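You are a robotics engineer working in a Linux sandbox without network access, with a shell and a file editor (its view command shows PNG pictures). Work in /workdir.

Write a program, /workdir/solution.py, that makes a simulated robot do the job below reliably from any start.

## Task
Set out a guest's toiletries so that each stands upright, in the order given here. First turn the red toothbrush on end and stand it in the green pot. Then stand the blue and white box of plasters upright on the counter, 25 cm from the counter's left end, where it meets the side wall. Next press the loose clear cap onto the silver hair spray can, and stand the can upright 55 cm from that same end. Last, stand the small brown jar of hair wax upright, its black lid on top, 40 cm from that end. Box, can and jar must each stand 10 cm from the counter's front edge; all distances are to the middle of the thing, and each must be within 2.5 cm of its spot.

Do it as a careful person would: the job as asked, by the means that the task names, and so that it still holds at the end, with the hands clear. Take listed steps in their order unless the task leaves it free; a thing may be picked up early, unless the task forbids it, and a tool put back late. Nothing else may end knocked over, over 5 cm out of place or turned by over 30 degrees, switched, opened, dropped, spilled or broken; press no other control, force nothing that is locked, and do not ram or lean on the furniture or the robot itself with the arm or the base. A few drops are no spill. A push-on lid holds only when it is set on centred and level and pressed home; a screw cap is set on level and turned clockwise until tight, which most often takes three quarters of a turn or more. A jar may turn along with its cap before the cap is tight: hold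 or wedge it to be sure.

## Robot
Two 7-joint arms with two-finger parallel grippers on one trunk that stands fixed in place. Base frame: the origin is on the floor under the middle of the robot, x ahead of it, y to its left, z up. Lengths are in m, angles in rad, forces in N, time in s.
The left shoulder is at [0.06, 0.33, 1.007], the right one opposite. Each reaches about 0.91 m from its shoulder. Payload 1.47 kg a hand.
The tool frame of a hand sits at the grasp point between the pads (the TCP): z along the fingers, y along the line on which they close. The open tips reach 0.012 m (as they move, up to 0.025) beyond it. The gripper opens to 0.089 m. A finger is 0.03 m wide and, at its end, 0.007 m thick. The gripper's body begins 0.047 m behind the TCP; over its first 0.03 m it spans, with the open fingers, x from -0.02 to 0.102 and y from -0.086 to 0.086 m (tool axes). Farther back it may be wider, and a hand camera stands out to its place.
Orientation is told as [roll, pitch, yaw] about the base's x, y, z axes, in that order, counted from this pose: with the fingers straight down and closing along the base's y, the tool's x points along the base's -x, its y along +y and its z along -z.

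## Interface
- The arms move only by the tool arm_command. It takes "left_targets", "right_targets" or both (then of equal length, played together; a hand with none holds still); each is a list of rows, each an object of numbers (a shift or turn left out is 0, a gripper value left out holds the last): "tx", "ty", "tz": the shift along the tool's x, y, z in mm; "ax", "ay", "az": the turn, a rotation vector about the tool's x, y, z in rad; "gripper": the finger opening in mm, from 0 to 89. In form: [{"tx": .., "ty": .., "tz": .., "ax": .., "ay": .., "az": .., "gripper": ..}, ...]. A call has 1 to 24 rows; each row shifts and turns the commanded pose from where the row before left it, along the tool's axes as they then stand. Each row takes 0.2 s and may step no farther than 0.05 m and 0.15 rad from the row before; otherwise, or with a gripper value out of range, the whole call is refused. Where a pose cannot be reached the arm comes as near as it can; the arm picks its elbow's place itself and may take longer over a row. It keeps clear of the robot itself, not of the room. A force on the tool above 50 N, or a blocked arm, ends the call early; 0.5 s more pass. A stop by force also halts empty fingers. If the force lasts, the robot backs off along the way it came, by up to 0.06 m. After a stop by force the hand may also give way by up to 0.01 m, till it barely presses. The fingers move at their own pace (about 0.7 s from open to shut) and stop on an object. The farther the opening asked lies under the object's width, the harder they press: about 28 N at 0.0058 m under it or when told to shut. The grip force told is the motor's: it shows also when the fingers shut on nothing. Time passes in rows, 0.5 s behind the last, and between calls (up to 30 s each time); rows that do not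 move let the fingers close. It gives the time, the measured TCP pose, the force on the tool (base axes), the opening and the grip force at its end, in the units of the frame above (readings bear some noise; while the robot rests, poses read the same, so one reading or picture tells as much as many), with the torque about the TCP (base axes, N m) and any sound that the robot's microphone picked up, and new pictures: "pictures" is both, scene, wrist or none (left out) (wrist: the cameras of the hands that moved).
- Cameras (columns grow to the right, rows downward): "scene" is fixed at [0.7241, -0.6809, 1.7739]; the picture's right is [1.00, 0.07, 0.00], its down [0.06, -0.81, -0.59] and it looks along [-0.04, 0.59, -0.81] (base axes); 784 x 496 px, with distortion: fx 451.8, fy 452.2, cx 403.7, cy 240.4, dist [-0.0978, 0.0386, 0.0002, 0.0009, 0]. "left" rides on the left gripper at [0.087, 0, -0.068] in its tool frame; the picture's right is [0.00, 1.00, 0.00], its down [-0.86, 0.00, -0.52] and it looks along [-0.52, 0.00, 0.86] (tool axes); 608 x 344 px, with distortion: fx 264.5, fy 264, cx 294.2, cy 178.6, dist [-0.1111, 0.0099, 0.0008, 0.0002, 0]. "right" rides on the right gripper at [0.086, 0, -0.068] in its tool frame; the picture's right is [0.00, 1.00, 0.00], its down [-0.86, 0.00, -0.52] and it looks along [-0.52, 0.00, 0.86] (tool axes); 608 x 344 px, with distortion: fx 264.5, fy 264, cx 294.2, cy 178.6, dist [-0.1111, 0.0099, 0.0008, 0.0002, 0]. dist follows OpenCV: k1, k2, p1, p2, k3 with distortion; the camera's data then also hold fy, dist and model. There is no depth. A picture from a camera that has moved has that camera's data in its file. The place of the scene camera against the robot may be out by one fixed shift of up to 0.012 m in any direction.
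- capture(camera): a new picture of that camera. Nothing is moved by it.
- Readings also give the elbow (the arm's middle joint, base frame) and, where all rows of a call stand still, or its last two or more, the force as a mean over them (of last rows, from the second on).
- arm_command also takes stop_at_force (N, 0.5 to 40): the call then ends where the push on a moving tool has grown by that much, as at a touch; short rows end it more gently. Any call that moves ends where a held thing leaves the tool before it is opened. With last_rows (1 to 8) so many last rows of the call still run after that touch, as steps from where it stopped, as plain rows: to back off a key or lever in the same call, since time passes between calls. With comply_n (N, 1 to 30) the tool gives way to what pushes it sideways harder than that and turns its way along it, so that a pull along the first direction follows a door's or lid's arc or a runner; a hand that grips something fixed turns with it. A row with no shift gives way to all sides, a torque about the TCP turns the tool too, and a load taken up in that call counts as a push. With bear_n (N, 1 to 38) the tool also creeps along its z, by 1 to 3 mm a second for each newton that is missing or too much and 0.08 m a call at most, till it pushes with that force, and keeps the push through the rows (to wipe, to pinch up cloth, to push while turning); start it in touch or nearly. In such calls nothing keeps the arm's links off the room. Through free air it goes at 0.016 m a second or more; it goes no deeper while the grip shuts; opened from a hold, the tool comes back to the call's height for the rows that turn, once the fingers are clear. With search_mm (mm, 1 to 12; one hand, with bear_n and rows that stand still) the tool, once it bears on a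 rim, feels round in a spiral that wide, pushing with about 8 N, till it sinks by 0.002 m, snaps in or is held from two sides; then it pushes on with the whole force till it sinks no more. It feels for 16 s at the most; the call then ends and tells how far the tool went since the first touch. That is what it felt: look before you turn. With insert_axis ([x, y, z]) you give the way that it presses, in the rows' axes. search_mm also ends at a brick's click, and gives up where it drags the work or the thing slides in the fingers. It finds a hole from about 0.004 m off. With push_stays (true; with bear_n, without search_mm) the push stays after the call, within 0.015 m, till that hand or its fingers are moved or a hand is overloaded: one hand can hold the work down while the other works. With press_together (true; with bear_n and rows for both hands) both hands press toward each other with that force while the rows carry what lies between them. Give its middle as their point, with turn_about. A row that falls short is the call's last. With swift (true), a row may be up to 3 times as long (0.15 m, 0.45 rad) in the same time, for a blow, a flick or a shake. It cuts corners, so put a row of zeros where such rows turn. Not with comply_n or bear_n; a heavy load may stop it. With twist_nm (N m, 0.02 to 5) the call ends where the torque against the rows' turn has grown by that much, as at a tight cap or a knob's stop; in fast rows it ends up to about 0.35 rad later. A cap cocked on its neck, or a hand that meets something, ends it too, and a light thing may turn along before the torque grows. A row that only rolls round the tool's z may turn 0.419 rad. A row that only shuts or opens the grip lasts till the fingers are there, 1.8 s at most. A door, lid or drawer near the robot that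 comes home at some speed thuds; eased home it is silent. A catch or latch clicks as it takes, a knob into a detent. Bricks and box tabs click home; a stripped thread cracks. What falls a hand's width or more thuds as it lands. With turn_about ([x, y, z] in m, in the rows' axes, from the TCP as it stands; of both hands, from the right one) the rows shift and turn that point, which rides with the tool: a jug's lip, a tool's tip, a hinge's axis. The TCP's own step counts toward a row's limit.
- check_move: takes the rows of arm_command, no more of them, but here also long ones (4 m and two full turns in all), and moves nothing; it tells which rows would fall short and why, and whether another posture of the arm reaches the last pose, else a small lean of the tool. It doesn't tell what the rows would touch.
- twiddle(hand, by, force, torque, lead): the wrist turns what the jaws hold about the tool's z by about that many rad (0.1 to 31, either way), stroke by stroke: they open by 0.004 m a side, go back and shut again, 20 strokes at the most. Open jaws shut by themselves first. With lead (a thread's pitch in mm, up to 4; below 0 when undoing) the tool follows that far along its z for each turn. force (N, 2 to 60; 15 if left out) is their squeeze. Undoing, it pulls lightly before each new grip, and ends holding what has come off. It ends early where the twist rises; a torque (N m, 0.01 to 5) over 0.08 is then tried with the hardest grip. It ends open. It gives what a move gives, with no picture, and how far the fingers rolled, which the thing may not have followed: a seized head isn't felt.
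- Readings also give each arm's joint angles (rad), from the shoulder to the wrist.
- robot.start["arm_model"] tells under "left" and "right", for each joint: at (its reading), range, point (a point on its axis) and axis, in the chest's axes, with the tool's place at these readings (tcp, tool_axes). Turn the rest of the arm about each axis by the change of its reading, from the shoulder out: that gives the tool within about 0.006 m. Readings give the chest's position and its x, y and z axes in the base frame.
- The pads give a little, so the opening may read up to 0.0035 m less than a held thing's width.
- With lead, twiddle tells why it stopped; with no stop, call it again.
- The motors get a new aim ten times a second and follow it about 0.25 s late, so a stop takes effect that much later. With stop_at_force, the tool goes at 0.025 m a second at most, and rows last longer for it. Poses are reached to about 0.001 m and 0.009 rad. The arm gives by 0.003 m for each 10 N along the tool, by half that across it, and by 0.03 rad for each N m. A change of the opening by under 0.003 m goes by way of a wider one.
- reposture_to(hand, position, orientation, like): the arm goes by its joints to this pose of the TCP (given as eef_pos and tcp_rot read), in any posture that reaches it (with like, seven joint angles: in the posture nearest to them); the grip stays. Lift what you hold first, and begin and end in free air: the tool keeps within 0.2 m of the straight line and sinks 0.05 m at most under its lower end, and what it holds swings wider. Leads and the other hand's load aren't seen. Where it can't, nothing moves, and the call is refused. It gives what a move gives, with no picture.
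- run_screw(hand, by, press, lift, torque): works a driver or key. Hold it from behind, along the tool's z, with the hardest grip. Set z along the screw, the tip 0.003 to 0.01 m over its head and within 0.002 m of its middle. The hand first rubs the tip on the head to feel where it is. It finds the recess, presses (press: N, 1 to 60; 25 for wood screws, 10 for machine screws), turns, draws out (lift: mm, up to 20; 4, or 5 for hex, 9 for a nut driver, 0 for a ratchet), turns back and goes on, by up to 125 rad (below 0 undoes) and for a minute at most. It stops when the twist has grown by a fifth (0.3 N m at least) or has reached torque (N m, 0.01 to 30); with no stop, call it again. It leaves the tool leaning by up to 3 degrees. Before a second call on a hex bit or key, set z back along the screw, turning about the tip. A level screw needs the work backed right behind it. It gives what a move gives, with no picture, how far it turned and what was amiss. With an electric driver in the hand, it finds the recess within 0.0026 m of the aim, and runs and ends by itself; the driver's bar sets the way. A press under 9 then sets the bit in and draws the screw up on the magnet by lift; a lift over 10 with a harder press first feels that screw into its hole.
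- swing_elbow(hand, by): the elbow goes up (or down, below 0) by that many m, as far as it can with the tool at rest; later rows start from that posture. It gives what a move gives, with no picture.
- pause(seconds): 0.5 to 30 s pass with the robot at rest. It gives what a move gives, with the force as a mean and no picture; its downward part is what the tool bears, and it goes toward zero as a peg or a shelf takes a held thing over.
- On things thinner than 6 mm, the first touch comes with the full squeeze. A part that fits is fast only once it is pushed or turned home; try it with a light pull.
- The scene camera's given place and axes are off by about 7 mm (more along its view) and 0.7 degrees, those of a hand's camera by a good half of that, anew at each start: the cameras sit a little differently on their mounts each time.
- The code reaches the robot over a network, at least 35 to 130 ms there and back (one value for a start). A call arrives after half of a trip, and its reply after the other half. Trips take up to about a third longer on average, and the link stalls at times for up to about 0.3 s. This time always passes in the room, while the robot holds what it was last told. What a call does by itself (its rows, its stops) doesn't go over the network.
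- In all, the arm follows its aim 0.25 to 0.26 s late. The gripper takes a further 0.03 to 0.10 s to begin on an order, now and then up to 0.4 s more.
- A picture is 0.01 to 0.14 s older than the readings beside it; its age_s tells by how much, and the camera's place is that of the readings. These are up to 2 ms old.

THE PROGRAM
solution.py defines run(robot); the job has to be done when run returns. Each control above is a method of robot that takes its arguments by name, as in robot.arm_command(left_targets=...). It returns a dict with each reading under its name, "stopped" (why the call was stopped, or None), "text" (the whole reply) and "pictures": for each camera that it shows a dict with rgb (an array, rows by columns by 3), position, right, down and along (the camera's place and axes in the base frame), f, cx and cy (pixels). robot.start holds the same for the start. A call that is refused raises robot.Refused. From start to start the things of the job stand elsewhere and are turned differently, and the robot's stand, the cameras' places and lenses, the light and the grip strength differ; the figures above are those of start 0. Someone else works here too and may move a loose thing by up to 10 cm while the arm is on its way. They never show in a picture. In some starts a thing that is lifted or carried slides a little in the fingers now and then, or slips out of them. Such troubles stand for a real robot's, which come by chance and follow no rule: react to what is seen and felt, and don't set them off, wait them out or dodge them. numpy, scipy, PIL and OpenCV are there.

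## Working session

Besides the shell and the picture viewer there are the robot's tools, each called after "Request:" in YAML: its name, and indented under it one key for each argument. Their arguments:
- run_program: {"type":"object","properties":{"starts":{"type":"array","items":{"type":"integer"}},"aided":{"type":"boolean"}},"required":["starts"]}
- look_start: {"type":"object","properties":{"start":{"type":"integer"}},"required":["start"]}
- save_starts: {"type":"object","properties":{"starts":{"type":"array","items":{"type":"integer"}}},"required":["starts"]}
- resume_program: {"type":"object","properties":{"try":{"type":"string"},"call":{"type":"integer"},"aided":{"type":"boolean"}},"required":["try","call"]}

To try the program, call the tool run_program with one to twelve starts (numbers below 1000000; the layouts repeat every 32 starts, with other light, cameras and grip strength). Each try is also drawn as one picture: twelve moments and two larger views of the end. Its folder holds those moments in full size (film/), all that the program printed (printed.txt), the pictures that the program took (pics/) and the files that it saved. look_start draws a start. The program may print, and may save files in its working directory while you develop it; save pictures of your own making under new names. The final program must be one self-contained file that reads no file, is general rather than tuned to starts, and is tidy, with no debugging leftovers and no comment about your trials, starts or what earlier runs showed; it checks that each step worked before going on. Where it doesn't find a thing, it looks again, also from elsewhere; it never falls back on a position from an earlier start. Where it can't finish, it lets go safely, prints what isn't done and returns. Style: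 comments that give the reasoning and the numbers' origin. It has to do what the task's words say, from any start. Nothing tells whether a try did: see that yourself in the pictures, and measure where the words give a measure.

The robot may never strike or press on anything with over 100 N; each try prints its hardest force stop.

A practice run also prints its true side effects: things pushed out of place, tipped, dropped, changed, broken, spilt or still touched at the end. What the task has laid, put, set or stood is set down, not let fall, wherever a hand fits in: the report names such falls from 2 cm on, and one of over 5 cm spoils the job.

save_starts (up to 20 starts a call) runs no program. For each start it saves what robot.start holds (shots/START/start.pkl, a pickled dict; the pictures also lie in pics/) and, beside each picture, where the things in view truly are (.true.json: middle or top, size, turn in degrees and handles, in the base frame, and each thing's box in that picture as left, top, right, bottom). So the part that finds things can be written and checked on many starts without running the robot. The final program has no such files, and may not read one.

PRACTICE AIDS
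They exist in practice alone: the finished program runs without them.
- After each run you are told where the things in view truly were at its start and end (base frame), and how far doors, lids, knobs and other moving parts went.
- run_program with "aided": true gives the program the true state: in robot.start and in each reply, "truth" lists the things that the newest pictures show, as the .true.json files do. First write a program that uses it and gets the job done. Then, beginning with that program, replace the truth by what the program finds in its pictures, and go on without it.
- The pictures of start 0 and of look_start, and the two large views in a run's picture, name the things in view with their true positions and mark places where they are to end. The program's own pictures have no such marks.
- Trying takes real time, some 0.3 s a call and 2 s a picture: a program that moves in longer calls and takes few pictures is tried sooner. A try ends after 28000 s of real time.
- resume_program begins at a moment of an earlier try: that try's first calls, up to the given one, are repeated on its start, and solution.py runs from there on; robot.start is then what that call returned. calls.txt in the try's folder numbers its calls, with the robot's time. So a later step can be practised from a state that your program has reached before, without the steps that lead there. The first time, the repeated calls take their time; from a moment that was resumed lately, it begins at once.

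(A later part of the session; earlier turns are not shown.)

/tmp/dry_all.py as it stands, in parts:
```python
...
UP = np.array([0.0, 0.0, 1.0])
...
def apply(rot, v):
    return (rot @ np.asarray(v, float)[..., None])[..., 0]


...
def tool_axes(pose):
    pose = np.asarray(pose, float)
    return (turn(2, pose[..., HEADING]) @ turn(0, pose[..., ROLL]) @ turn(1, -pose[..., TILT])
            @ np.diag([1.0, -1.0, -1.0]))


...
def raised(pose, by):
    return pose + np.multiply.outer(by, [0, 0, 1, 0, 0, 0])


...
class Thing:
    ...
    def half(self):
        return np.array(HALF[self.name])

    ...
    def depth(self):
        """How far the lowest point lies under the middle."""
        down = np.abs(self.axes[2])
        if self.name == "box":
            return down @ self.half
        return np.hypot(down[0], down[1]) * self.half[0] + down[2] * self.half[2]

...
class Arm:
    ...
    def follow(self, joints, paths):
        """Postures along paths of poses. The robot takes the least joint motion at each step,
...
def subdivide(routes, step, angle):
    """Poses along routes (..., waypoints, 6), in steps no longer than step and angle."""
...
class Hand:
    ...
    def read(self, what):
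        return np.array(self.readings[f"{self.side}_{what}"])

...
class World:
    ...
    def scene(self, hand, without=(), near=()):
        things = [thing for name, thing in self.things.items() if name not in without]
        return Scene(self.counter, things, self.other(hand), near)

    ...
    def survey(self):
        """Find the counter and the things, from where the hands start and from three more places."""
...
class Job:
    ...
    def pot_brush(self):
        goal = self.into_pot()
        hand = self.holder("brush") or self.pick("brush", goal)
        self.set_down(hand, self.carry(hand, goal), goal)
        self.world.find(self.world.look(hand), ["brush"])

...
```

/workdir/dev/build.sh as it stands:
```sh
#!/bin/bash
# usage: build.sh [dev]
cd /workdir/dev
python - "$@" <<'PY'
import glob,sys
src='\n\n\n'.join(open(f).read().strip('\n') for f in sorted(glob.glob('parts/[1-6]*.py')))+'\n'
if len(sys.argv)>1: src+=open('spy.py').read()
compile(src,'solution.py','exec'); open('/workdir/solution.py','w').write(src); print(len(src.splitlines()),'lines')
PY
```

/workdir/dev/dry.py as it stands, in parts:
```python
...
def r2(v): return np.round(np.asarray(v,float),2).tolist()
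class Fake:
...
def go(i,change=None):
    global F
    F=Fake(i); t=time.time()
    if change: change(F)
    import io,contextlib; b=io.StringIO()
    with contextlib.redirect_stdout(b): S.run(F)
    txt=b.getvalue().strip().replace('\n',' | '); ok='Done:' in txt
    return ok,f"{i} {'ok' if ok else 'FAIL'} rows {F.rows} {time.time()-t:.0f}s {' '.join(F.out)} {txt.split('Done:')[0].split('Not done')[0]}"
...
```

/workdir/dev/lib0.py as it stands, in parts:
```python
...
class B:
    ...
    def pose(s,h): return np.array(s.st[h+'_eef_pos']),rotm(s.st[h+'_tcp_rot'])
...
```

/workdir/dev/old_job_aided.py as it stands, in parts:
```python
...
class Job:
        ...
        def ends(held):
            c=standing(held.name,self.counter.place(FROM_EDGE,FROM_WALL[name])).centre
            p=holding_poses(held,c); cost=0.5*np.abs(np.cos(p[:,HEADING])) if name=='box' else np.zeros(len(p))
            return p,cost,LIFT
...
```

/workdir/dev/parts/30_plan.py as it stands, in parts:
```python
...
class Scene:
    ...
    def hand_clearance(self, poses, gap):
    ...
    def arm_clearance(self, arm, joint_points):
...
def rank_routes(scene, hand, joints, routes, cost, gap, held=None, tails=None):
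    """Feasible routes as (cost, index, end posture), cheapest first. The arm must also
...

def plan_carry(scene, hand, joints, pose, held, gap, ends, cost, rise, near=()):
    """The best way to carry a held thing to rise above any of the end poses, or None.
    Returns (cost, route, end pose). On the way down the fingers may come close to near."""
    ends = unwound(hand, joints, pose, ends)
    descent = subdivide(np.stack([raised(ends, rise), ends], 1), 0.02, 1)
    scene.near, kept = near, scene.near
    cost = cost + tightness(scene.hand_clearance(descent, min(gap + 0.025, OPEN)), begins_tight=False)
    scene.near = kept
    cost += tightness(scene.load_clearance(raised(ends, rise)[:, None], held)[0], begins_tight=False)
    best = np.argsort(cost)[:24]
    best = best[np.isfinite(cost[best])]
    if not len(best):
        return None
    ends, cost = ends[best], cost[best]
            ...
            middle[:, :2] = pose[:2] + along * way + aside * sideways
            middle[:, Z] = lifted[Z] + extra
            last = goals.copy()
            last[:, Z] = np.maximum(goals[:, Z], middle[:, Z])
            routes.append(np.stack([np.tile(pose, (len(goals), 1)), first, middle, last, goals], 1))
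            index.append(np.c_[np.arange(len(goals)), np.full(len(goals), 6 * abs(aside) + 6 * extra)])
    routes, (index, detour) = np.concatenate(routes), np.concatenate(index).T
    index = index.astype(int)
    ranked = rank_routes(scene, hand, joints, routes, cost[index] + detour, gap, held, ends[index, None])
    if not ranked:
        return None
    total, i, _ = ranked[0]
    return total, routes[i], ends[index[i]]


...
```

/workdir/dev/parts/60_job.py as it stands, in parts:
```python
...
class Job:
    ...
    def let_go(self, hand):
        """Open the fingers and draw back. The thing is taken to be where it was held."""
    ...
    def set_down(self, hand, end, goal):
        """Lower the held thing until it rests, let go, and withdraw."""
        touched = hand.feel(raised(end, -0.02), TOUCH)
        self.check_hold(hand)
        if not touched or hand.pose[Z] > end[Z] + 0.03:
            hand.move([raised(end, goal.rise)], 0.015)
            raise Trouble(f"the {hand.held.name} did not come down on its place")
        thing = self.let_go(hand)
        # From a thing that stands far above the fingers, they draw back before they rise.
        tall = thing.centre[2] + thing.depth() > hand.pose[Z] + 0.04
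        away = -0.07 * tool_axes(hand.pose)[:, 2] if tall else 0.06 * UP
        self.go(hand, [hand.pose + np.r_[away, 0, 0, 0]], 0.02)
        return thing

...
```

```bash
pkill -f dry.py; cd /workdir/dev && export OMP_NUM_THREADS=1 OPENBLAS_NUM_THREADS=1 && cat > t16.py <<'EOF'
import sys; sys.path.insert(0,'/workdir/dev')
import dry,numpy as np,time
from dry import S,r2
dry.F=F=dry.Fake(int(sys.argv[1])); j=S.Job(F); w=j.world; w.survey(); h=w.hands[1]
for t in w.things.values(): print(t.name,r2(t.centre),r2(t.up))
t=time.time(); j.pot_brush(); print(time.time()-t, r2(h.pose), r2(h.joints), r2(h.arm.limits))
sc=w.scene(h)
for d in ([0,0,0],[0,0,.03],[0,0,.06],[0,0,.1],[0,0,.15]):
    p=h.pose+np.r_[d,0,0,0]; q,pts,miss=h.arm.follow(h.joints,S.subdivide(np.array([[h.pose,p+1e-5]]),.02,.2))
    print(d,r2(q[0,-1]),miss.max().round(4),sc.arm_clearance(h.arm,pts)[0,-1].round(3),sc.hand_clearance(p[None],h.gap).round(3))
EOF
python t16.py 16
```

```text
pot [0.52, -0.32, 0.87] [0.0, 0.0, 1.0]
jar [0.53, 0.13, 0.85] [0.0, 0.0, 1.0]
box [0.49, 0.43, 0.87] [0.0, 0.0, 1.0]
can [0.41, -0.01, 0.92] [0.0, 0.0, 1.0]
cap [0.53, 0.23, 0.85] [0.0, 0.0, 1.0]
brush [0.44, -0.22, 0.82] [0.99, -0.1, 0.0]
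5.034989356994629 [0.56, -0.28, 0.97, -2.36, 1.4, 0.0] [0.58, 1.46, 0.36, 0.14, -1.42, 2.88, 2.14] [[-3.05, 3.05], [-2.02, 2.06], [-3.05, 3.05], [-0.05, 3.16], [-3.05, 3.05], [-1.66, 3.11], [-3.05, 3.05]]
[0, 0, 0] [0.56, 1.44, 0.38, 0.14, -1.44, 2.87, 2.14] 0.1156 -0.011 [0.037]
[0, 0, 0.03] [0.6, 1.42, 0.36, 0.14, -1.45, 2.91, 2.14] 0.1299 -0.023 [0.066]
[0, 0, 0.06] [0.65, 1.47, 0.26, 0.14, -1.53, 2.93, 2.14] 0.1584 -0.054 [0.068]
[0, 0, 0.1] [0.69, 1.42, 0.23, 0.14, -1.6, 2.95, 2.14] 0.1802 -0.043 [0.068]
[0, 0, 0.15] [0.73, 1.43, 0.15, 0.14, -1.78, 2.9, 2.01] 0.1986 -0.045 [0.071]
```

```bash
cd /workdir/dev && export OMP_NUM_THREADS=1 OPENBLAS_NUM_THREADS=1 && python - <<'EOF'
def sub(f,a,b,n=1):
    s=open(f).read(); assert s.count(a)>=1,(f,a); open(f,'w').write(s.replace(a,b,n))
f='parts/30_plan.py'
sub(f,'''def plan_carry(scene''','''def withdrawn(poses, held):
    """Where the open hand goes from a thing that it has set down: straight up, or back along
    the fingers if the thing stands far above them."""
    axes = tool_axes(poses)
    tall = apply(axes, held.centre)[..., Z] + held.half[2] * np.abs(apply(axes, held.up)[..., Z]) > 0.04
    away = np.where(tall[..., None], -0.07 * axes[..., 2], 0.06 * UP)
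    return poses + np.concatenate([away, 0 * away], -1)


def plan_carry(scene''')
sub(f,'''    descent = subdivide(np.stack([raised(ends, rise), ends], 1), 0.02, 1)
    scene.near, kept''','''    descent = subdivide(np.stack([raised(ends, rise), ends, withdrawn(ends, held)], 1), 0.02, 1)
    scene.near, kept''')
sub(f,'''    ranked = rank_routes(scene, hand, joints, routes, cost[index] + detour, gap, held, ends[index, None])
''','''    tails = np.stack([ends, withdrawn(ends, held)], 1)[index]
    ranked = rank_routes(scene, hand, joints, routes, cost[index] + detour, gap, held, tails)
''')
f='parts/60_job.py'
sub(f,'''        thing = self.let_go(hand)
        # From a thing that stands far above the fingers, they draw back before they rise.
        tall = thing.centre[2] + thing.depth() > hand.pose[Z] + 0.04
        away = -0.07 * tool_axes(hand.pose)[:, 2] if tall else 0.06 * UP
        self.go(hand, [hand.pose + np.r_[away, 0, 0, 0]], 0.02)
''','''        away = withdrawn(hand.pose, hand.held)
        thing = self.let_go(hand)
        self.go(hand, [away], 0.02)
''')
EOF
python dry.py 16 9 | cut -c1-260; python -m cProfile -s tottime dry.py 9 | head -25 | cut -c1-150; ./build.sh dev
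```

```text
16 ok rows 440 19s r:brush[-0.1, 0.0, -0.15] l:box[5.59, 0.0, 0.0] l:cap[3.93, 0.21, 0.0] l:jar[3.93, 0.0, 0.0] 
9 ok rows 444 42s r:brush[1.85, 0.0, -0.15] l:box[5.59, -0.17, 0.0] l:cap[4.19, 0.42, 0.0] l:jar[5.24, 0.0, 0.0] 
9 ok rows 444 51s r:brush[1.85, 0.0, -0.15] l:box[5.59, -0.17, 0.0] l:cap[4.19, 0.42, 0.0] l:jar[5.24, 0.0, 0.0] 
         4850696 function calls (4836042 primitive calls) in 52.098 seconds

   Ordered by: internal time

   ncalls  tottime  percall  cumtime  percall filename:lineno(function)
    11930    8.341    0.001   10.795    0.001 dry_all.py:244(forward)
     5888    7.913    0.001    7.921    0.001 dry_all.py:142(block_distance)
     3395    5.380    0.002    7.282    0.002 numeric.py:1002(tensordot)
      177    4.006    0.023   21.553    0.122 dry_all.py:259(follow)
    11084    2.134    0.000    2.134    0.000 dry_all.py:121(<genexpr>)
     2771    2.035    0.001   15.900    0.006 dry_all.py:118(distance)
    27737    1.831    0.000    1.831    0.000 {method 'reshape' of 'numpy.ndarray' objects}
     8150    1.656    0.000    3.413    0.000 dry_all.py:66(tool_axes)
    11712    1.622    0.000    2.064    0.000 _linalg.py:382(solve)
    26680    1.499    0.000    1.652    0.000 dry_all.py:40(turn)
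     1074    1.130    0.001    1.130    0.001 dry_all.py:173(measure)
    28228    1.064    0.000    1.141    0.000 shape_base.py:380(stack)
      563    0.922    0.002    4.561    0.008 dry_all.py:184(room_distance)
      218    0.877    0.004   17.777    0.082 dry_all.py:416(hand_clearance)
    24631    0.814    0.000    1.065    0.000 _index_tricks_impl.py:344(__getitem__)
    11750    0.769    0.000    1.929    0.000 numeric.py:1556(cross)
    21238    0.682    0.000    0.682    0.000 {method 'reduce' of 'numpy.ufunc' objects}
      624    0.653    0.001    3.853    0.006 dry_all.py:394(carried_points)
   107787    0.617    0.000    0.859    0.000 _twodim_base_impl.py:176(eye)
1696 lines
```

Request:
run_program:
  starts: [41]
  aided: true

```text
start 41: the program ran to its end; ended at 552 s after 309 calls; force stops 1, the hardest at 53 N; side effects: none; picture: runs/009_start41/film.png
truly, at the start (base frame, m): toothbrush middle [0.498, -0.327, 0.824], turned -74.0 degrees; toothbrush pot top [0.613, -0.361, 0.822], turned -141.0 degrees; box of plasters middle [0.482, 0.391, 0.868], turned -40.0 degrees; short counter top [0.815, 0.17, 0.816], turned -90.0 degrees; hair spray can middle [0.606, -0.11, 0.91], turned -179.0 degrees; hair wax tin middle [0.63, 0.08, 0.85], turned -90.0 degrees; spray button middle [0.606, -0.11, 1.013], slid to -0.0 (shut 0.0, open 0.003); wax tin lid middle [0.63, 0.08, 0.88], turned -90.0 degrees; hair spray cap middle [0.63, 0.18, 0.846], turned -90.0 degrees
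truly, at the end (base frame, m): toothbrush middle [0.507, -0.331, 0.824], turned 75.0 degrees; box of plasters middle [0.482, 0.391, 0.868], turned -40.0 degrees; short counter top [0.815, 0.17, 0.816], turned -90.0 degrees; hair spray can middle [0.606, -0.11, 0.91], turned -179.0 degrees; hair wax tin middle [0.63, 0.08, 0.85], turned -90.0 degrees; spray button middle [0.606, -0.11, 1.013], slid to -0.0 (shut 0.0, open 0.003); wax tin lid middle [0.63, 0.08, 0.88], turned -90.0 degrees; toothbrush pot middle [0.613, -0.361, 0.866], turned -141.0 degrees; sponge middle [0.78, -0.03, 0.832]; hair spray cap middle [0.63, 0.18, 0.846], turned -90.0 degrees; nail brush middle [0.78, 0.08, 0.833], turned -5.0 degrees
truly, parts that move: spray button slides from 0 (shut) to 3 (open) mm: -0 at the start, -0 to -0 on the way, -0 at the end; left cupboard door turns from 0 (shut) to 95 (open) degrees: 0 at the start, 0 to 0 on the way, 0 at the end; soap pump slides from 0 (shut) to 15 (open) mm: -0 at the start, -0 to -0 on the way, -0 at the end
Starting anew, as the fingers missed the brush.
Starting anew, as the pot is not where it was.
Starting anew, as the pot is not where it was.
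Starting anew, as the pot is not where it was.
Starting anew, as the pot is not where it was.
Starting anew, as the pot is not where it was.
Starting anew, as the pot is not where it was.
Starting anew, as the brush slipped out of the fingers.
Starting anew, as the pot is not where it was.
Starting anew, as the pot is not where it was.
Stopped: too many attempts to stand the toothbrush in the pot. Not done: stand the toothbrush in the pot; stand the box on its spot; press the cap onto the can; stand the can on its spot; stand the jar on its spot.
['missing brush', 'missing pot', 'missing brush,pot', 'missing brush,pot', 'missing ', 'missing brush,pot', 'missing brush,pot', 'missing brush', 'missing ', 'missing ']
```

```bash
cd /workdir && sed -n 15,110p runs/009_start41/log.txt | cut -c1-220; grep -n '!!' runs/009_start41/log.txt | cut -c1-200
```

```text
[  8   17.6]       fit n=5969 v=5 d=0.73 s=0.30 brush [498.6, -323.1, 823.0] up [0.29, -0.96, 0.0] x [0.0, -0.0, -1.0] err [0.6, 3.9, -1.0] tilt 0 yaw -74.0
[  9   30.0] plan_pick right brush [0.5, -0.35, 0.84, -1.27, 0.0, 0.15] 1.8s
[ 11   36.7]     view left 5 [0.36, 0.28, 1.2, 8.17, -0.49, 0.0]
[ 12   36.7]     view right 6 [0.5, -0.35, 1.08, -1.27, 0.0, 0.15]
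[ 13   36.7]       fit n=1 v=1 d=0.56 s=0.40 jar [626.9, 85.0, 852.0] up [0.0, 0.0, 1.0] x [1.0, 0.0, 0.0] err [-3.1, 5.0, 2.0] tilt 0 yaw -90.0
[ 13   36.7]       fit n=1 v=1 d=0.64 s=0.39 can [603.6, -104.6, 918.5] up [0.0, 0.0, 1.0] x [1.0, 0.0, 0.0] err [-2.4, 5.4, 8.5] tilt 0 yaw -179.0
[ 13   36.7]       fit n=1 v=1 d=0.52 s=0.40 cap [626.5, 185.0, 846.0] up [0.0, 0.0, 1.0] x [1.0, 0.0, 0.0] err [-3.5, 5.0, 0.0] tilt 0 yaw -90.0
[ 13   36.7]       fit n=1 v=1 d=0.30 s=0.31 pot [615.6, -360.6, 866.0] up [0.0, 0.0, 1.0] x [1.0, 0.0, 0.0] err [2.6, 0.4, 0.0] tilt 0 yaw -141.0
[ 13   36.7]       fit n=1 v=1 d=0.41 s=0.33 can [608.6, -107.9, 918.5] up [0.0, 0.0, 1.0] x [1.0, 0.0, 0.0] err [2.6, 2.1, 8.5] tilt 0 yaw -179.0
[ 13   36.7]       fit n=1 v=1 d=0.34 s=0.55 brush [499.7, -327.0, 823.0] up [0.27, -0.96, 0.0] x [0.0, -0.0, -1.0] err [1.7, 0.0, -1.0] tilt 0 yaw -74.0
[ 14   39.5]     view left 7 [0.36, 0.28, 1.2, 8.17, -0.49, 0.0]
[ 15   39.5]     view right 8 [0.5, -0.35, 0.89, -1.27, 0.0, 0.15]
[ 16   39.5]       fit n=1 v=1 d=0.56 s=0.40 jar [627.2, 84.7, 852.0] up [0.0, 0.0, 1.0] x [1.0, 0.0, 0.0] err [-2.8, 4.7, 2.0] tilt 0 yaw -90.0
[ 16   39.5]       fit n=1 v=1 d=0.64 s=0.40 can [603.7, -104.6, 918.5] up [0.0, 0.0, 1.0] x [1.0, 0.0, 0.0] err [-2.3, 5.4, 8.5] tilt 0 yaw -179.0
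[ 16   39.5]       fit n=1 v=1 d=0.52 s=0.38 cap [626.5, 184.7, 846.0] up [0.0, 0.0, 1.0] x [1.0, 0.0, 0.0] err [-3.5, 4.7, 0.0] tilt 0 yaw -90.0
[ 16   39.5]       fit n=1 v=1 d=0.16 s=0.23 pot [614.8, -358.2, 866.0] up [0.0, 0.0, 1.0] x [1.0, 0.0, 0.0] err [1.8, 2.8, 0.0] tilt 0 yaw -141.0
[ 16   39.5]       fit n=729 v=1 d=0.16 s=0.23 pot [614.8, -358.2, 866.0] up [0.0, 0.0, 1.0] x [1.0, 0.0, 0.0] err [1.8, 2.8, 0.0] tilt 0 yaw -141.0
[ 16   39.5]       fit n=1 v=1 d=0.18 s=0.54 brush [498.6, -327.4, 823.0] up [0.27, -0.96, 0.0] x [0.0, -0.0, -1.0] err [0.6, -0.4, -1.0] tilt 0 yaw -74.0
[ 16   39.5]       fit n=525 v=1 d=0.18 s=0.54 brush [498.6, -327.4, 823.0] up [0.27, -0.96, 0.0] x [0.0, -0.0, -1.0] err [0.6, -0.4, -1.0] tilt 0 yaw -74.0
[ 18   44.7]    feel 4 False short of aim [-0.1, -0.5, 0.7] F [-0.2, -0.1, -0.3] gap 0.0236
[ 18   44.7]     view right 9 [0.5, -0.36, 0.85, -1.29, 0.0, 0.15]
[ 20   46.4]    feel 2 True short of aim [0.5, -0.6, 8.7] F [-0.2, 0.3, 0.0] gap 0.0236
[ 22   48.2] !! TROUBLE the fingers missed the brush
[ 24   51.5] !! find missing {'brush'}
[ 25   56.0]     view right 10 [0.53, -0.23, 1.16, 0.0, 0.5, 0.0]
[ 27   58.5]     view right 11 [0.53, -0.43, 1.16, 0.0, 0.5, 0.0]
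[ 28   58.5]       fit n=5968 v=2 d=0.46 s=0.44 brush [501.3, -322.8, 823.0] up [0.31, -0.95, 0.0] x [0.0, -0.0, -1.0] err [0.3, 3.2, -1.0] tilt 0 yaw -73.0
[ 28   58.5] plan_pick right brush [0.51, -0.35, 0.84, 1.88, 0.0, -0.15] 2.4s
[ 30   67.8]     view left 12 [0.36, 0.28, 1.2, 8.17, -0.49, 0.0]
[ 31   67.8]     view right 13 [0.51, -0.35, 1.08, 1.88, 0.0, -0.15]
[ 32   67.8]       fit n=1 v=1 d=0.56 s=0.40 jar [627.2, 84.7, 852.0] up [0.0, 0.0, 1.0] x [1.0, 0.0, 0.0] err [-2.8, 4.7, 2.0] tilt 0 yaw -90.0
[ 32   67.8]       fit n=1 v=1 d=0.64 s=0.40 can [603.7, -104.5, 918.5] up [0.0, 0.0, 1.0] x [1.0, 0.0, 0.0] err [-2.3, 5.5, 8.5] tilt 0 yaw -179.0
[ 32   67.8]       fit n=1 v=1 d=0.52 s=0.39 cap [626.5, 184.8, 846.0] up [0.0, 0.0, 1.0] x [1.0, 0.0, 0.0] err [-3.5, 4.8, 0.0] tilt 0 yaw -90.0
[ 32   67.8]       fit n=1 v=1 d=0.32 s=0.35 pot [610.9, -359.8, 866.0] up [0.0, 0.0, 1.0] x [1.0, 0.0, 0.0] err [-2.1, 1.2, 0.0] tilt 0 yaw -141.0
[ 33   70.8]     view left 14 [0.36, 0.28, 1.2, 8.17, -0.49, 0.0]
[ 34   70.8]     view right 15 [0.51, -0.35, 0.89, 1.88, 0.0, -0.15]
[ 35   70.8]       fit n=1 v=1 d=0.56 s=0.40 jar [627.2, 84.6, 852.0] up [0.0, 0.0, 1.0] x [1.0, 0.0, 0.0] err [-2.8, 4.6, 2.0] tilt 0 yaw -90.0
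[ 35   70.8]       fit n=1 v=1 d=0.64 s=0.39 can [603.7, -104.5, 918.5] up [0.0, 0.0, 1.0] x [1.0, 0.0, 0.0] err [-2.3, 5.5, 8.5] tilt 0 yaw -179.0
[ 35   70.8]       fit n=1 v=1 d=0.52 s=0.39 cap [626.5, 184.8, 846.0] up [0.0, 0.0, 1.0] x [1.0, 0.0, 0.0] err [-3.5, 4.8, 0.0] tilt 0 yaw -90.0
[ 35   70.8]       fit n=1 v=1 d=0.19 s=0.24 pot [614.0, -361.2, 866.0] up [0.0, 0.0, 1.0] x [1.0, 0.0, 0.0] err [1.0, -0.2, 0.0] tilt 0 yaw -141.0
[ 35   70.8]       fit n=729 v=1 d=0.19 s=0.24 pot [614.2, -361.2, 866.0] up [0.0, 0.0, 1.0] x [1.0, 0.0, 0.0] err [1.2, -0.2, 0.0] tilt 0 yaw -141.0
[ 35   70.8]       fit n=1 v=1 d=0.15 s=0.51 brush [500.0, -327.0, 823.0] up [0.27, -0.96, 0.0] x [0.0, -0.0, -1.0] err [-1.0, -1.0, -1.0] tilt 0 yaw -73.0
[ 35   70.8]       fit n=553 v=1 d=0.15 s=0.51 brush [500.2, -327.3, 823.0] up [0.27, -0.96, 0.0] x [0.0, -0.0, -1.0] err [-0.8, -1.3, -1.0] tilt 0 yaw -73.0
[ 37   76.3]    feel 4 False short of aim [-0.9, 0.0, 0.4] F [0.5, 0.6, 0.7] gap 0.0243
[ 37   76.3]     view right 16 [0.5, -0.35, 0.85, 1.85, 0.0, -0.15]
[ 39   77.9]    feel 2 True short of aim [-0.4, -0.3, 8.7] F [0.3, 0.0, 0.0] gap 0.0243
[ 41   79.8]   holding brush 0.01 err [-0.2, -1.3, -2.2] tilt 7 yaw -72.0
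[ 43   87.0]     view left 17 [0.36, 0.28, 1.2, 8.17, -0.49, 0.0]
[ 44   87.0]     view right 18 [0.62, -0.36, 1.06, 2.09, -1.4, 0.0]
[ 45   87.0]       fit n=1 v=1 d=0.56 s=0.40 jar [627.2, 84.7, 852.0] up [0.0, 0.0, 1.0] x [1.0, 0.0, 0.0] err [-2.8, 4.7, 2.0] tilt 0 yaw -90.0
[ 45   87.0]       fit n=1 v=1 d=0.64 s=0.39 can [603.7, -104.6, 918.5] up [0.0, 0.0, 1.0] x [1.0, 0.0, 0.0] err [-2.3, 5.4, 8.5] tilt 0 yaw -179.0
[ 45   87.0]       fit n=1 v=1 d=0.52 s=0.38 cap [626.5, 184.7, 846.0] up [0.0, 0.0, 1.0] x [1.0, 0.0, 0.0] err [-3.5, 4.7, 0.0] tilt 0 yaw -90.0
[ 45   87.0]       fit n=1 v=1 d=0.15 s=0.00 pot [611.8, -361.2, 866.0] up [0.0, 0.0, 1.0] x [1.0, 0.0, 0.0] err [-1.2, -0.2, 0.0] tilt 0 yaw -141.0
[ 45   87.0]       fit n=729 v=1 d=0.24 s=0.00 pot [494.8, -478.2, 866.0] up [0.0, 0.0, 1.0] x [1.0, 0.0, 0.0] err [-118.2, -117.2, 0.0] tilt 0 yaw -141.0
[ 45   87.0] !! TROUBLE the pot is not where it was
[ 47   97.5]     view left 19 [0.36, 0.28, 1.2, 8.17, -0.49, 0.0]
[ 48   97.5]     view right 20 [0.55, -0.47, 0.86, 2.09, -0.0, 0.0]
[ 49   97.5]       fit n=1 v=1 d=0.56 s=0.40 jar [626.9, 85.0, 852.0] up [0.0, 0.0, 1.0] x [1.0, 0.0, 0.0] err [-3.1, 5.0, 2.0] tilt 0 yaw -90.0
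[ 49   97.5]       fit n=1 v=1 d=0.64 s=0.39 can [603.7, -104.5, 918.5] up [0.0, 0.0, 1.0] x [1.0, 0.0, 0.0] err [-2.3, 5.5, 8.5] tilt 0 yaw -179.0
[ 49   97.5]       fit n=1 v=1 d=0.52 s=0.39 cap [626.8, 184.8, 846.0] up [0.0, 0.0, 1.0] x [1.0, 0.0, 0.0] err [-3.2, 4.8, 0.0] tilt 0 yaw -90.0
[ 49   97.5]     inhand s=0.27 before=0.25 shift [-4.8, 0.0, 3.2] turn -0.100 | old err [-0.6, -1.5, -0.9] tilt 17 yaw -58.0 | new err [1.8, -5.7, -4.2] tilt 17 yaw -58.0
[ 49   97.5]   carried to [0.55, -0.47, 0.84, 2.09, -0.0, 0.0] 0.0097 3.2s
[ 50  100.1]    feel 2.5 True short of aim [-0.7, -1.4, 20.7] F [0.1, 0.0, -0.3] gap 0.0097
[ 51  101.3]   let go brush [537.3, -448.8, 823.7] up [0.5, -0.87, 0.0] x [-0.13, -0.07, -0.99] err [1.3, 0.2, -0.3] tilt 0 yaw -58.0
[ 52  103.1]     view left 21 [0.36, 0.28, 1.2, 8.17, -0.49, 0.0]
[ 53  103.1]     view right 22 [0.55, -0.47, 0.9, 2.09, -0.0, 0.0]
[ 54  103.1]       fit n=1 v=1 d=0.56 s=0.40 jar [627.2, 84.7, 852.0] up [0.0, 0.0, 1.0] x [1.0, 0.0, 0.0] err [-2.8, 4.7, 2.0] tilt 0 yaw -90.0
[ 54  103.1]       fit n=1 v=1 d=0.64 s=0.39 can [603.7, -104.6, 918.5] up [0.0, 0.0, 1.0] x [1.0, 0.0, 0.0] err [-2.3, 5.4, 8.5] tilt 0 yaw -179.0
[ 54  103.1]       fit n=1 v=1 d=0.52 s=0.40 cap [626.5, 184.7, 846.0] up [0.0, 0.0, 1.0] x [1.0, 0.0, 0.0] err [-3.5, 4.7, 0.0] tilt 0 yaw -90.0
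[ 54  103.1]       fit n=1 v=1 d=0.16 s=0.55 brush [536.5, -451.5, 823.0] up [0.52, -0.85, -0.0] x [0.0, 0.0, -1.0] err [0.5, -2.5, -1.0] tilt 0 yaw -58.0
[ 54  103.1]       fit n=702 v=1 d=0.16 s=0.55 brush [536.5, -451.5, 823.0] up [0.52, -0.85, -0.0] x [0.0, 0.0, -1.0] err [0.5, -2.5, -1.0] tilt 0 yaw -58.0
[ 54  103.1] !! find missing {'pot'}
[ 56  110.4]     view right 23 [0.53, -0.26, 1.16, 0.0, 0.5, 0.0]
[ 58  113.2]     view right 24 [0.53, -0.46, 1.16, -0.0, 0.5, 0.0]
[ 59  113.2]       fit n=6037 v=2 d=0.41 s=0.21 pot [611.6, -354.2, 866.0] up [0.0, 0.0, 1.0] x [1.0, 0.0, 0.0] err [-1.4, 6.8, 0.0] tilt 0 yaw -141.0
[ 59  113.2] plan_pick right brush [0.56, -0.49, 0.84, -1.02, -0.17, 0.0] 2.3s
[ 61  120.2]     view left 25 [0.36, 0.28, 1.2, 8.17, -0.49, 0.0]
[ 62  120.2]     view right 26 [0.56, -0.49, 1.08, -1.02, -0.17, 0.0]
[ 63  120.2]       fit n=1 v=1 d=0.56 s=0.40 jar [627.2, 84.7, 852.0] up [0.0, 0.0, 1.0] x [1.0, 0.0, 0.0] err [-2.8, 4.7, 2.0] tilt 0 yaw -90.0
[ 63  120.2]       fit n=1 v=1 d=0.64 s=0.40 can [603.7, -104.2, 918.5] up [0.0, 0.0, 1.0] x [1.0, 0.0, 0.0] err [-2.3, 5.8, 8.5] tilt 0 yaw -179.0
[ 63  120.2]       fit n=1 v=1 d=0.52 s=0.38 cap [626.5, 184.8, 846.0] up [0.0, 0.0, 1.0] x [1.0, 0.0, 0.0] err [-3.5, 4.8, 0.0] tilt 0 yaw -90.0
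[ 63  120.2]       fit n=1 v=1 d=0.34 s=0.40 pot [616.0, -359.2, 866.0] up [0.0, 0.0, 1.0] x [1.0, 0.0, 0.0] err [3.0, 1.8, 0.0] tilt 0 yaw -141.0
[ 63  120.2]       fit n=1 v=1 d=0.51 s=0.38 can [609.5, -106.6, 918.5] up [0.0, 0.0, 1.0] x [1.0, 0.0, 0.0] err [3.5, 3.4, 8.5] tilt 0 yaw -179.0
[ 63  120.2]       fit n=1 v=1 d=0.34 s=0.57 brush [538.1, -447.1, 823.0] up [0.52, -0.85, -0.0] x [0.0, 0.0, -1.0] err [2.1, 1.9, -1.0] tilt 0 yaw -58.0
[ 64  123.4]     view left 27 [0.36, 0.28, 1.2, 8.17, -0.49, 0.0]
[ 65  123.4]     view right 28 [0.56, -0.49, 0.89, -1.02, -0.17, 0.0]
[ 66  123.4]       fit n=1 v=1 d=0.56 s=0.41 jar [626.9, 85.0, 852.0] up [0.0, 0.0, 1.0] x [1.0, 0.0, 0.0] err [-3.1, 5.0, 2.0] tilt 0 yaw -90.0
[ 66  123.4]       fit n=1 v=1 d=0.64 s=0.39 can [603.7, -104.6, 918.5] up [0.0, 0.0, 1.0] x [1.0, 0.0, 0.0] err [-2.3, 5.4, 8.5] tilt 0 yaw -179.0
[ 66  123.4]       fit n=1 v=1 d=0.52 s=0.38 cap [626.5, 184.7, 846.0] up [0.0, 0.0, 1.0] x [1.0, 0.0, 0.0] err [-3.5, 4.7, 0.0] tilt 0 yaw -90.0
[ 66  123.4]       fit n=1 v=1 d=0.19 s=0.55 brush [536.8, -449.4, 823.0] up [0.52, -0.85, -0.0] x [0.0, 0.0, -1.0] err [0.8, -0.4, -1.0] tilt 0 yaw -58.0
[ 66  123.4]       fit n=640 v=1 d=0.19 s=0.55 brush [536.8, -449.4, 823.0] up [0.52, -0.85, -0.0] x [0.0, 0.0, -1.0] err [0.8, -0.4, -1.0] tilt 0 yaw -58.0
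[ 67  127.3]    feel 4 False short of aim [0.8, 0.2, -1.4] F [0.3, -0.6, -0.1] gap 0.0246
[ 67  127.3]     view right 29 [0.56, -0.49, 0.85, -1.02, -0.17, 0.0]
[ 68  127.3]       fit n=1 v=1 d=0.16 s=0.44 brush [536.5, -449.4, 823.0] up [0.53, -0.85, -0.0] x [0.0, 0.0, -1.0] err [0.5, -0.4, -1.0] tilt 0 yaw -58.0
[ 69  129.1]    feel 2 True short of aim [0.7, 0.3, 6.6] F [-0.1, 0.0, 0.7] gap 0.0246
[ 71  131.0]   holding brush 0.0091 err [1.6, -1.8, -1.0] tilt 1 yaw -58.0
37:[ 22   48.2] !! TROUBLE the fingers missed the brush
38:[ 24   51.5] !! find missing {'brush'}
69:[ 45   87.0] !! TROUBLE the pot is not where it was
86:[ 54  103.1] !! find missing {'pot'}
119:[ 76  140.4] !! TROUBLE the pot is not where it was
120:[ 77  146.1]   !! toothbrush moved [0.631, -0.349, 1.029] -> [0.56, -0.284, 0.823] tilt 96 yaw 33.0->60.0 hands [0.71 0.25]
121:[ 77  146.1]   !! stop: stopped in row 12 (right hand): the held thing left the tool; the commanded pose is now the measured one
124:[ 79  148.1] !! TROUBLE the brush slipped out of the fingers
125:[ 79  148.1] !! find missing {'brush', 'pot'}
158:[100  185.4] !! TROUBLE the pot is not where it was
177:[112  208.5] !! TROUBLE no way to carry the brush
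180:[115  213.3] !! find missing {'brush', 'pot'}
212:[137  248.1] !! TROUBLE the pot is not where it was
237:[150  268.4] !! find missing set()
269:[174  312.2] !! TROUBLE the pot is not where it was
282:[182  329.1] !! TROUBLE no way to carry the brush
285:[185  333.7] !! find missing {'brush', 'pot'}
319:[206  370.1] !! TROUBLE the pot is not where it was
332:[216  393.1]   !! stop: stopped in row 21 (right hand): the force on the tool passed its limit at 53 N (the readings are from after the stop); the commanded pose is now the measured one
333:[216  393.1] !! TROUBLE the right arm was stopped: stopped in row 21 (right hand): the force on the tool passed its limit at 53 N (the readings are from after the stop); the commanded pose is now 
336:[219  397.2] !! find missing {'brush', 'pot'}
361:[238  427.7]   !! stop: stopped in row 7 (right hand): the held thing left the tool; the commanded pose is now the measured one
363:[240  429.6] !! TROUBLE the brush slipped out of the fingers
364:[240  429.6] !! find missing {'brush'}
395:[262  464.9] !! TROUBLE the pot is not where it was
414:[271  480.2] !! find missing set()
446:[295  523.7] !! TROUBLE the pot is not where it was
464:[304  540.3] !! find missing set()
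```

```bash
cd /workdir && sed -n '108,125p;312,336p;350,364p' runs/009_start41/log.txt | grep -v 'fit n=1 v=1 d=0.[56]' | cut -c1-220; for r in runs/00[67]*; do echo $r; grep ' brush ' $r/log.txt | grep -v grasp | cut -c1-200; done
```

```text
[ 68  127.3]       fit n=1 v=1 d=0.16 s=0.44 brush [536.5, -449.4, 823.0] up [0.53, -0.85, -0.0] x [0.0, 0.0, -1.0] err [0.5, -0.4, -1.0] tilt 0 yaw -58.0
[ 69  129.1]    feel 2 True short of aim [0.7, 0.3, 6.6] F [-0.1, 0.0, 0.7] gap 0.0246
[ 71  131.0]   holding brush 0.0091 err [1.6, -1.8, -1.0] tilt 1 yaw -58.0
[ 74  140.4]     view left 30 [0.36, 0.28, 1.2, 8.17, -0.49, 0.0]
[ 75  140.4]     view right 31 [0.62, -0.36, 1.08, 0.52, 1.23, 0.0]
[ 76  140.4]       fit n=1 v=1 d=0.31 s=-0.00 pot [612.4, -361.3, 866.0] up [0.0, 0.0, 1.0] x [1.0, 0.0, 0.0] err [-0.6, -0.3, 0.0] tilt 0 yaw -141.0
[ 76  140.4]       fit n=729 v=1 d=0.32 s=0.05 pot [673.2, -374.2, 866.0] up [0.0, 0.0, 1.0] x [1.0, 0.0, 0.0] err [60.2, -13.2, 0.0] tilt 0 yaw -141.0
[ 76  140.4]       fit n=1 v=1 d=0.37 s=0.34 can [604.0, -108.1, 918.5] up [0.0, 0.0, 1.0] x [1.0, 0.0, 0.0] err [-2.0, 1.9, 8.5] tilt 0 yaw -179.0
[ 76  140.4] !! TROUBLE the pot is not where it was
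[ 77  146.1]   !! toothbrush moved [0.631, -0.349, 1.029] -> [0.56, -0.284, 0.823] tilt 96 yaw 33.0->60.0 hands [0.71 0.25]
[ 77  146.1]   !! stop: stopped in row 12 (right hand): the held thing left the tool; the commanded pose is now the measured one
[ 77  146.1]    heard: thud
[ 79  148.1]   let go brush [534.4, -315.0, 1028.8] up [0.38, 0.53, 0.75] x [0.45, 0.61, -0.66] err [-25.6, -31.0, 205.8] tilt 96 yaw 60.0
[ 79  148.1] !! TROUBLE the brush slipped out of the fingers
[ 79  148.1] !! find missing {'brush', 'pot'}
[204  370.1]     view left 82 [0.36, 0.28, 1.2, 8.17, -0.49, 0.0]
[205  370.1]     view right 83 [0.61, -0.35, 1.08, -1.57, -1.05, 0.0]
[206  370.1]       fit n=1 v=1 d=0.20 s=0.00 pot [611.1, -363.4, 866.0] up [0.0, 0.0, 1.0] x [1.0, 0.0, 0.0] err [-1.9, -2.4, 0.0] tilt 0 yaw -141.0
[206  370.1]       fit n=729 v=1 d=0.24 s=0.06 pot [686.7, -304.0, 866.0] up [0.0, 0.0, 1.0] x [1.0, 0.0, 0.0] err [73.7, 57.0, 0.0] tilt 0 yaw -141.0
[206  370.1] !! TROUBLE the pot is not where it was
[208  380.4]     view left 84 [0.36, 0.28, 1.2, 8.17, -0.49, 0.0]
[209  380.4]     view right 85 [0.51, -0.28, 0.86, -1.57, 0.35, 0.0]
[210  380.4]     inhand s=0.30 before=0.14 shift [12.9, -0.0, 8.5] turn -0.116 | old err [-3.5, -1.7, 0.5] tilt 94 yaw 88.0 | new err [-3.6, -16.8, -3.1] tilt 94 yaw 88.0
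[212  384.9]     view left 86 [0.36, 0.28, 1.2, 8.17, -0.49, 0.0]
[213  384.9]     view right 87 [0.51, -0.27, 0.86, -1.57, 0.47, 0.0]
[214  384.9]     inhand s=0.32 before=0.24 shift [11.6, -0.0, -4.7] turn -0.375 | old err [-4.1, -17.6, -1.9] tilt 94 yaw 88.0 | new err [-4.1, -25.9, 7.5] tilt 94 yaw 88.0
[216  393.1]   !! stop: stopped in row 21 (right hand): the force on the tool passed its limit at 53 N (the readings are from after the stop); the commanded pose is now the measured one
[216  393.1] !! TROUBLE the right arm was stopped: stopped in row 21 (right hand): the force on the tool passed its limit at 53 N (the readings are from after the stop); the commanded pose is now the measured one
[217  394.1]    feel 2.5 True short of aim [-0.2, -0.1, 27.5] F [0.1, -0.3, 1.9] gap 0.0054
[218  395.3]   let go brush [509.1, -418.8, 862.1] up [-0.86, 0.51, -0.03] x [0.03, -0.01, -1.0] err [10.1, -11.8, 39.1] tilt 96 yaw 148.0
[219  397.2] !! find missing {'brush', 'pot'}
[228  415.1]     view left 92 [0.36, 0.28, 1.2, 8.17, -0.49, 0.0]
[229  415.1]     view right 93 [0.47, -0.39, 0.9, -0.51, 0.35, 0.0]
[230  415.1]       fit n=1 v=1 d=0.17 s=0.36 brush [502.7, -413.2, 823.0] up [-0.84, 0.55, 0.0] x [-0.0, 0.0, -1.0] err [3.7, -6.2, 0.0] tilt 96 yaw 148.0
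[230  415.1]       fit n=549 v=1 d=0.17 s=0.39 brush [512.8, -418.1, 823.0] up [-0.87, 0.5, 0.0] x [-0.0, 0.0, -1.0] err [13.8, -11.1, 0.0] tilt 96 yaw 148.0
[232  419.9]    feel 4 False short of aim [0.1, 0.1, -0.2] F [0.4, -0.8, 0.7] gap 0.0237
[232  419.9]     view right 94 [0.47, -0.39, 0.85, -0.58, 0.35, 0.0]
[234  421.6]    feel 2 True short of aim [0.0, -0.0, 6.6] F [0.9, -0.6, 0.6] gap 0.0237
[236  423.6]   holding brush 0.0064 err [3.4, -6.2, 0.0] tilt 95 yaw 145.0
[238  427.7]   !! stop: stopped in row 7 (right hand): the held thing left the tool; the commanded pose is now the measured one
[240  429.6]   let go brush [566.8, -398.5, 940.8] up [-0.84, 0.55, -0.0] x [-0.0, -0.0, -1.0] err [60.8, 3.5, 116.8] tilt 11 yaw 148.0
[240  429.6] !! TROUBLE the brush slipped out of the fingers
[240  429.6] !! find missing {'brush'}
runs/006_start0
    around brush brush [0.556, -0.19, 0.824] tilt 3 yaw -166.0 [0.816, 0.833] (array([37.,  2., 30.]), 0.0, 20.6)
    lifted brush brush [0.556, -0.19, 0.824] tilt 0 yaw -166.0 [0.816, 0.833] (array([34.,  3., 44.]), 0.0, 20.8)
    carried brush brush [0.556, -0.19, 0.824] tilt 0 yaw -166.0 [0.816, 0.833] (array([ 285.,   33., -175.]), 0.0, 20.1)
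    released brush [0.556, -0.19, 0.824] tilt 0 yaw -166.0 [0.816, 0.833] (array([ 164.,   33., -197.]), 0.0308, 0.0)
    after brush brush [0.556, -0.19, 0.824] tilt 0 yaw -166.0 [0.816, 0.833] 
runs/006_start24
    around brush brush [0.422, -0.329, 0.824] tilt 0 yaw -86.0 [0.816, 0.833] (array([37.,  1., 28.]), 0.0087, 27.8)
    lifted brush brush [0.422, -0.33, 0.842] tilt 0 yaw -86.0 [0.833, 0.851] (array([37., -0., 27.]), 0.0087, 28.4)
    carried brush brush [0.583, -0.421, 1.033] tilt 90 yaw 168.0 [0.938, 1.128] (array([36.,  0., 27.]), 0.0087, 27.6)
    released brush [0.596, -0.439, 0.905] tilt 65 yaw -64.0 [0.819, 0.992] (array([44.,  2., 51.]), 0.0308, 0.1)
    after brush brush [0.596, -0.439, 0.905] tilt 65 yaw -64.0 [0.819, 0.992] 
runs/006_start5
    around brush brush [0.474, -0.273, 0.824] tilt 11 yaw 163.0 [0.815, 0.834] (array([-37.,   2.,  30.]), 0.0002, 22.4)
    lifted brush brush [0.474, -0.275, 0.824] tilt 0 yaw 163.0 [0.816, 0.833] (array([-37.,   1.,  36.]), 0.0002, 22.6)
    carried brush brush [0.474, -0.275, 0.824] tilt 0 yaw 163.0 [0.816, 0.833] (array([-37.,   1.,  36.]), 0.0002, 22.6)
    dropped brush brush [0.474, -0.275, 0.824] tilt 0 yaw 163.0 [0.816, 0.833] 
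runs/007_start33
    around brush brush [0.471, -0.477, 0.824] tilt 0 yaw 96.0 [0.816, 0.833] (array([37., -1., 17.]), 0.0094, 28.1)
    lifted brush brush [0.47, -0.477, 0.843] tilt 0 yaw 96.0 [0.835, 0.852] (array([38., -0., 17.]), 0.0094, 28.0)
    carried brush brush [0.524, -0.307, 1.032] tilt 90 yaw -57.0 [0.937, 1.127] (array([38.,  0., 17.]), 0.0094, 27.9)
    released brush [0.527, -0.286, 0.905] tilt 58 yaw 83.0 [0.821, 0.99] (array([49., -2., 38.]), 0.031, 0.1)
    after brush brush [0.527, -0.286, 0.905] tilt 58 yaw 83.0 [0.821, 0.99] 
runs/007_start34
    around brush brush [0.51, -0.4, 0.824] tilt 3 yaw -159.0 [0.816, 0.833] (array([37., -0., 26.]), 0.0089, 27.7)
    lifted brush brush [0.51, -0.4, 0.842] tilt 3 yaw -159.0 [0.833, 0.851] (array([37., -0., 26.]), 0.0089, 28.0)
    carried brush brush [0.509, -0.215, 1.031] tilt 90 yaw 154.0 [0.936, 1.126] (array([38., -0., 26.]), 0.0089, 27.9)
    released brush [0.501, -0.194, 0.905] tilt 57 yaw 107.0 [0.82, 0.99] (array([45.,  3., 49.]), 0.0308, 0.0)
    after brush brush [0.501, -0.194, 0.905] tilt 57 yaw 107.0 [0.82, 0.99] 
runs/007_start35
    around brush brush [0.521, -0.362, 0.825] tilt 2 yaw -90.0 [0.816, 0.833] (array([38., -1., 26.]), 0.0093, 27.8)
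    lifted brush brush [0.521, -0.362, 0.971] tilt 2 yaw -90.0 [0.962, 0.98] (array([38., -1., 27.]), 0.0093, 27.8)
    carried brush brush [0.435, -0.201, 1.031] tilt 90 yaw -125.0 [0.936, 1.126] (array([38., -0., 27.]), 0.0093, 27.8)
    released brush [0.419, -0.187, 0.905] tilt 58 yaw 134.0 [0.82, 0.99] (array([46.,  0., 51.]), 0.0306, 0.0)
    after brush brush [0.419, -0.187, 0.905] tilt 58 yaw 134.0 [0.82, 0.99] 
runs/007_start38
    around brush brush [0.386, -0.061, 0.824] tilt 0 yaw 63.0 [0.816, 0.833] (array([-38.,  -0.,  18.]), 0.0097, 28.4)
    lifted brush brush [0.387, -0.061, 0.842] tilt 0 yaw 63.0 [0.833, 0.85] (array([-38.,   0.,  17.]), 0.0097, 27.6)
    carried brush brush [0.52, -0.042, 1.032] tilt 90 yaw 77.0 [0.937, 1.127] (array([-38.,  -0.,  17.]), 0.0097, 27.5)
    released brush [0.549, -0.037, 0.914] tilt 72 yaw 12.0 [0.821, 1.007] (array([-40.,  -6.,  45.]), 0.0314, 0.0)
    after brush brush [0.549, -0.037, 0.914] tilt 72 yaw 12.0 [0.821, 1.007] 
runs/007_start39
    around brush brush [0.518, -0.35, 0.824] tilt 1 yaw -112.0 [0.816, 0.833] (array([38., -1., 27.]), 0.0093, 21.8)
    lifted brush brush [0.518, -0.349, 0.843] tilt 1 yaw -112.0 [0.834, 0.851] (array([38., -0., 26.]), 0.0093, 22.4)
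    carried brush brush [0.644, -0.328, 1.031] tilt 90 yaw 80.0 [0.936, 1.126] (array([38., -0., 27.]), 0.0088, 22.4)
    released brush [0.663, -0.338, 0.905] tilt 58 yaw -27.0 [0.82, 0.99] (array([45.,  1., 50.]), 0.0307, 0.0)
    after brush brush [0.663, -0.338, 0.905] tilt 57 yaw -27.0 [0.82, 0.989] 
runs/007_start40
    around brush brush [0.448, -0.154, 0.824] tilt 3 yaw 25.0 [0.816, 0.833] (array([-37.,   0.,  27.]), 0.0089, 28.2)
    lifted brush brush [0.448, -0.154, 0.842] tilt 3 yaw 25.0 [0.833, 0.851] (array([-37.,  -0.,  27.]), 0.0089, 27.4)
    carried brush brush [0.542, -0.417, 1.035] tilt 90 yaw 92.0 [0.94, 1.13] (array([-34.,   0.,  27.]), 0.0079, 28.8)
    released brush [0.553, -0.433, 0.905] tilt 57 yaw -50.0 [0.82, 0.989] (array([-65.,  -0.,  52.]), 0.0307, 0.1)
    after brush brush [0.553, -0.433, 0.905] tilt 57 yaw -50.0 [0.82, 0.989] 
```

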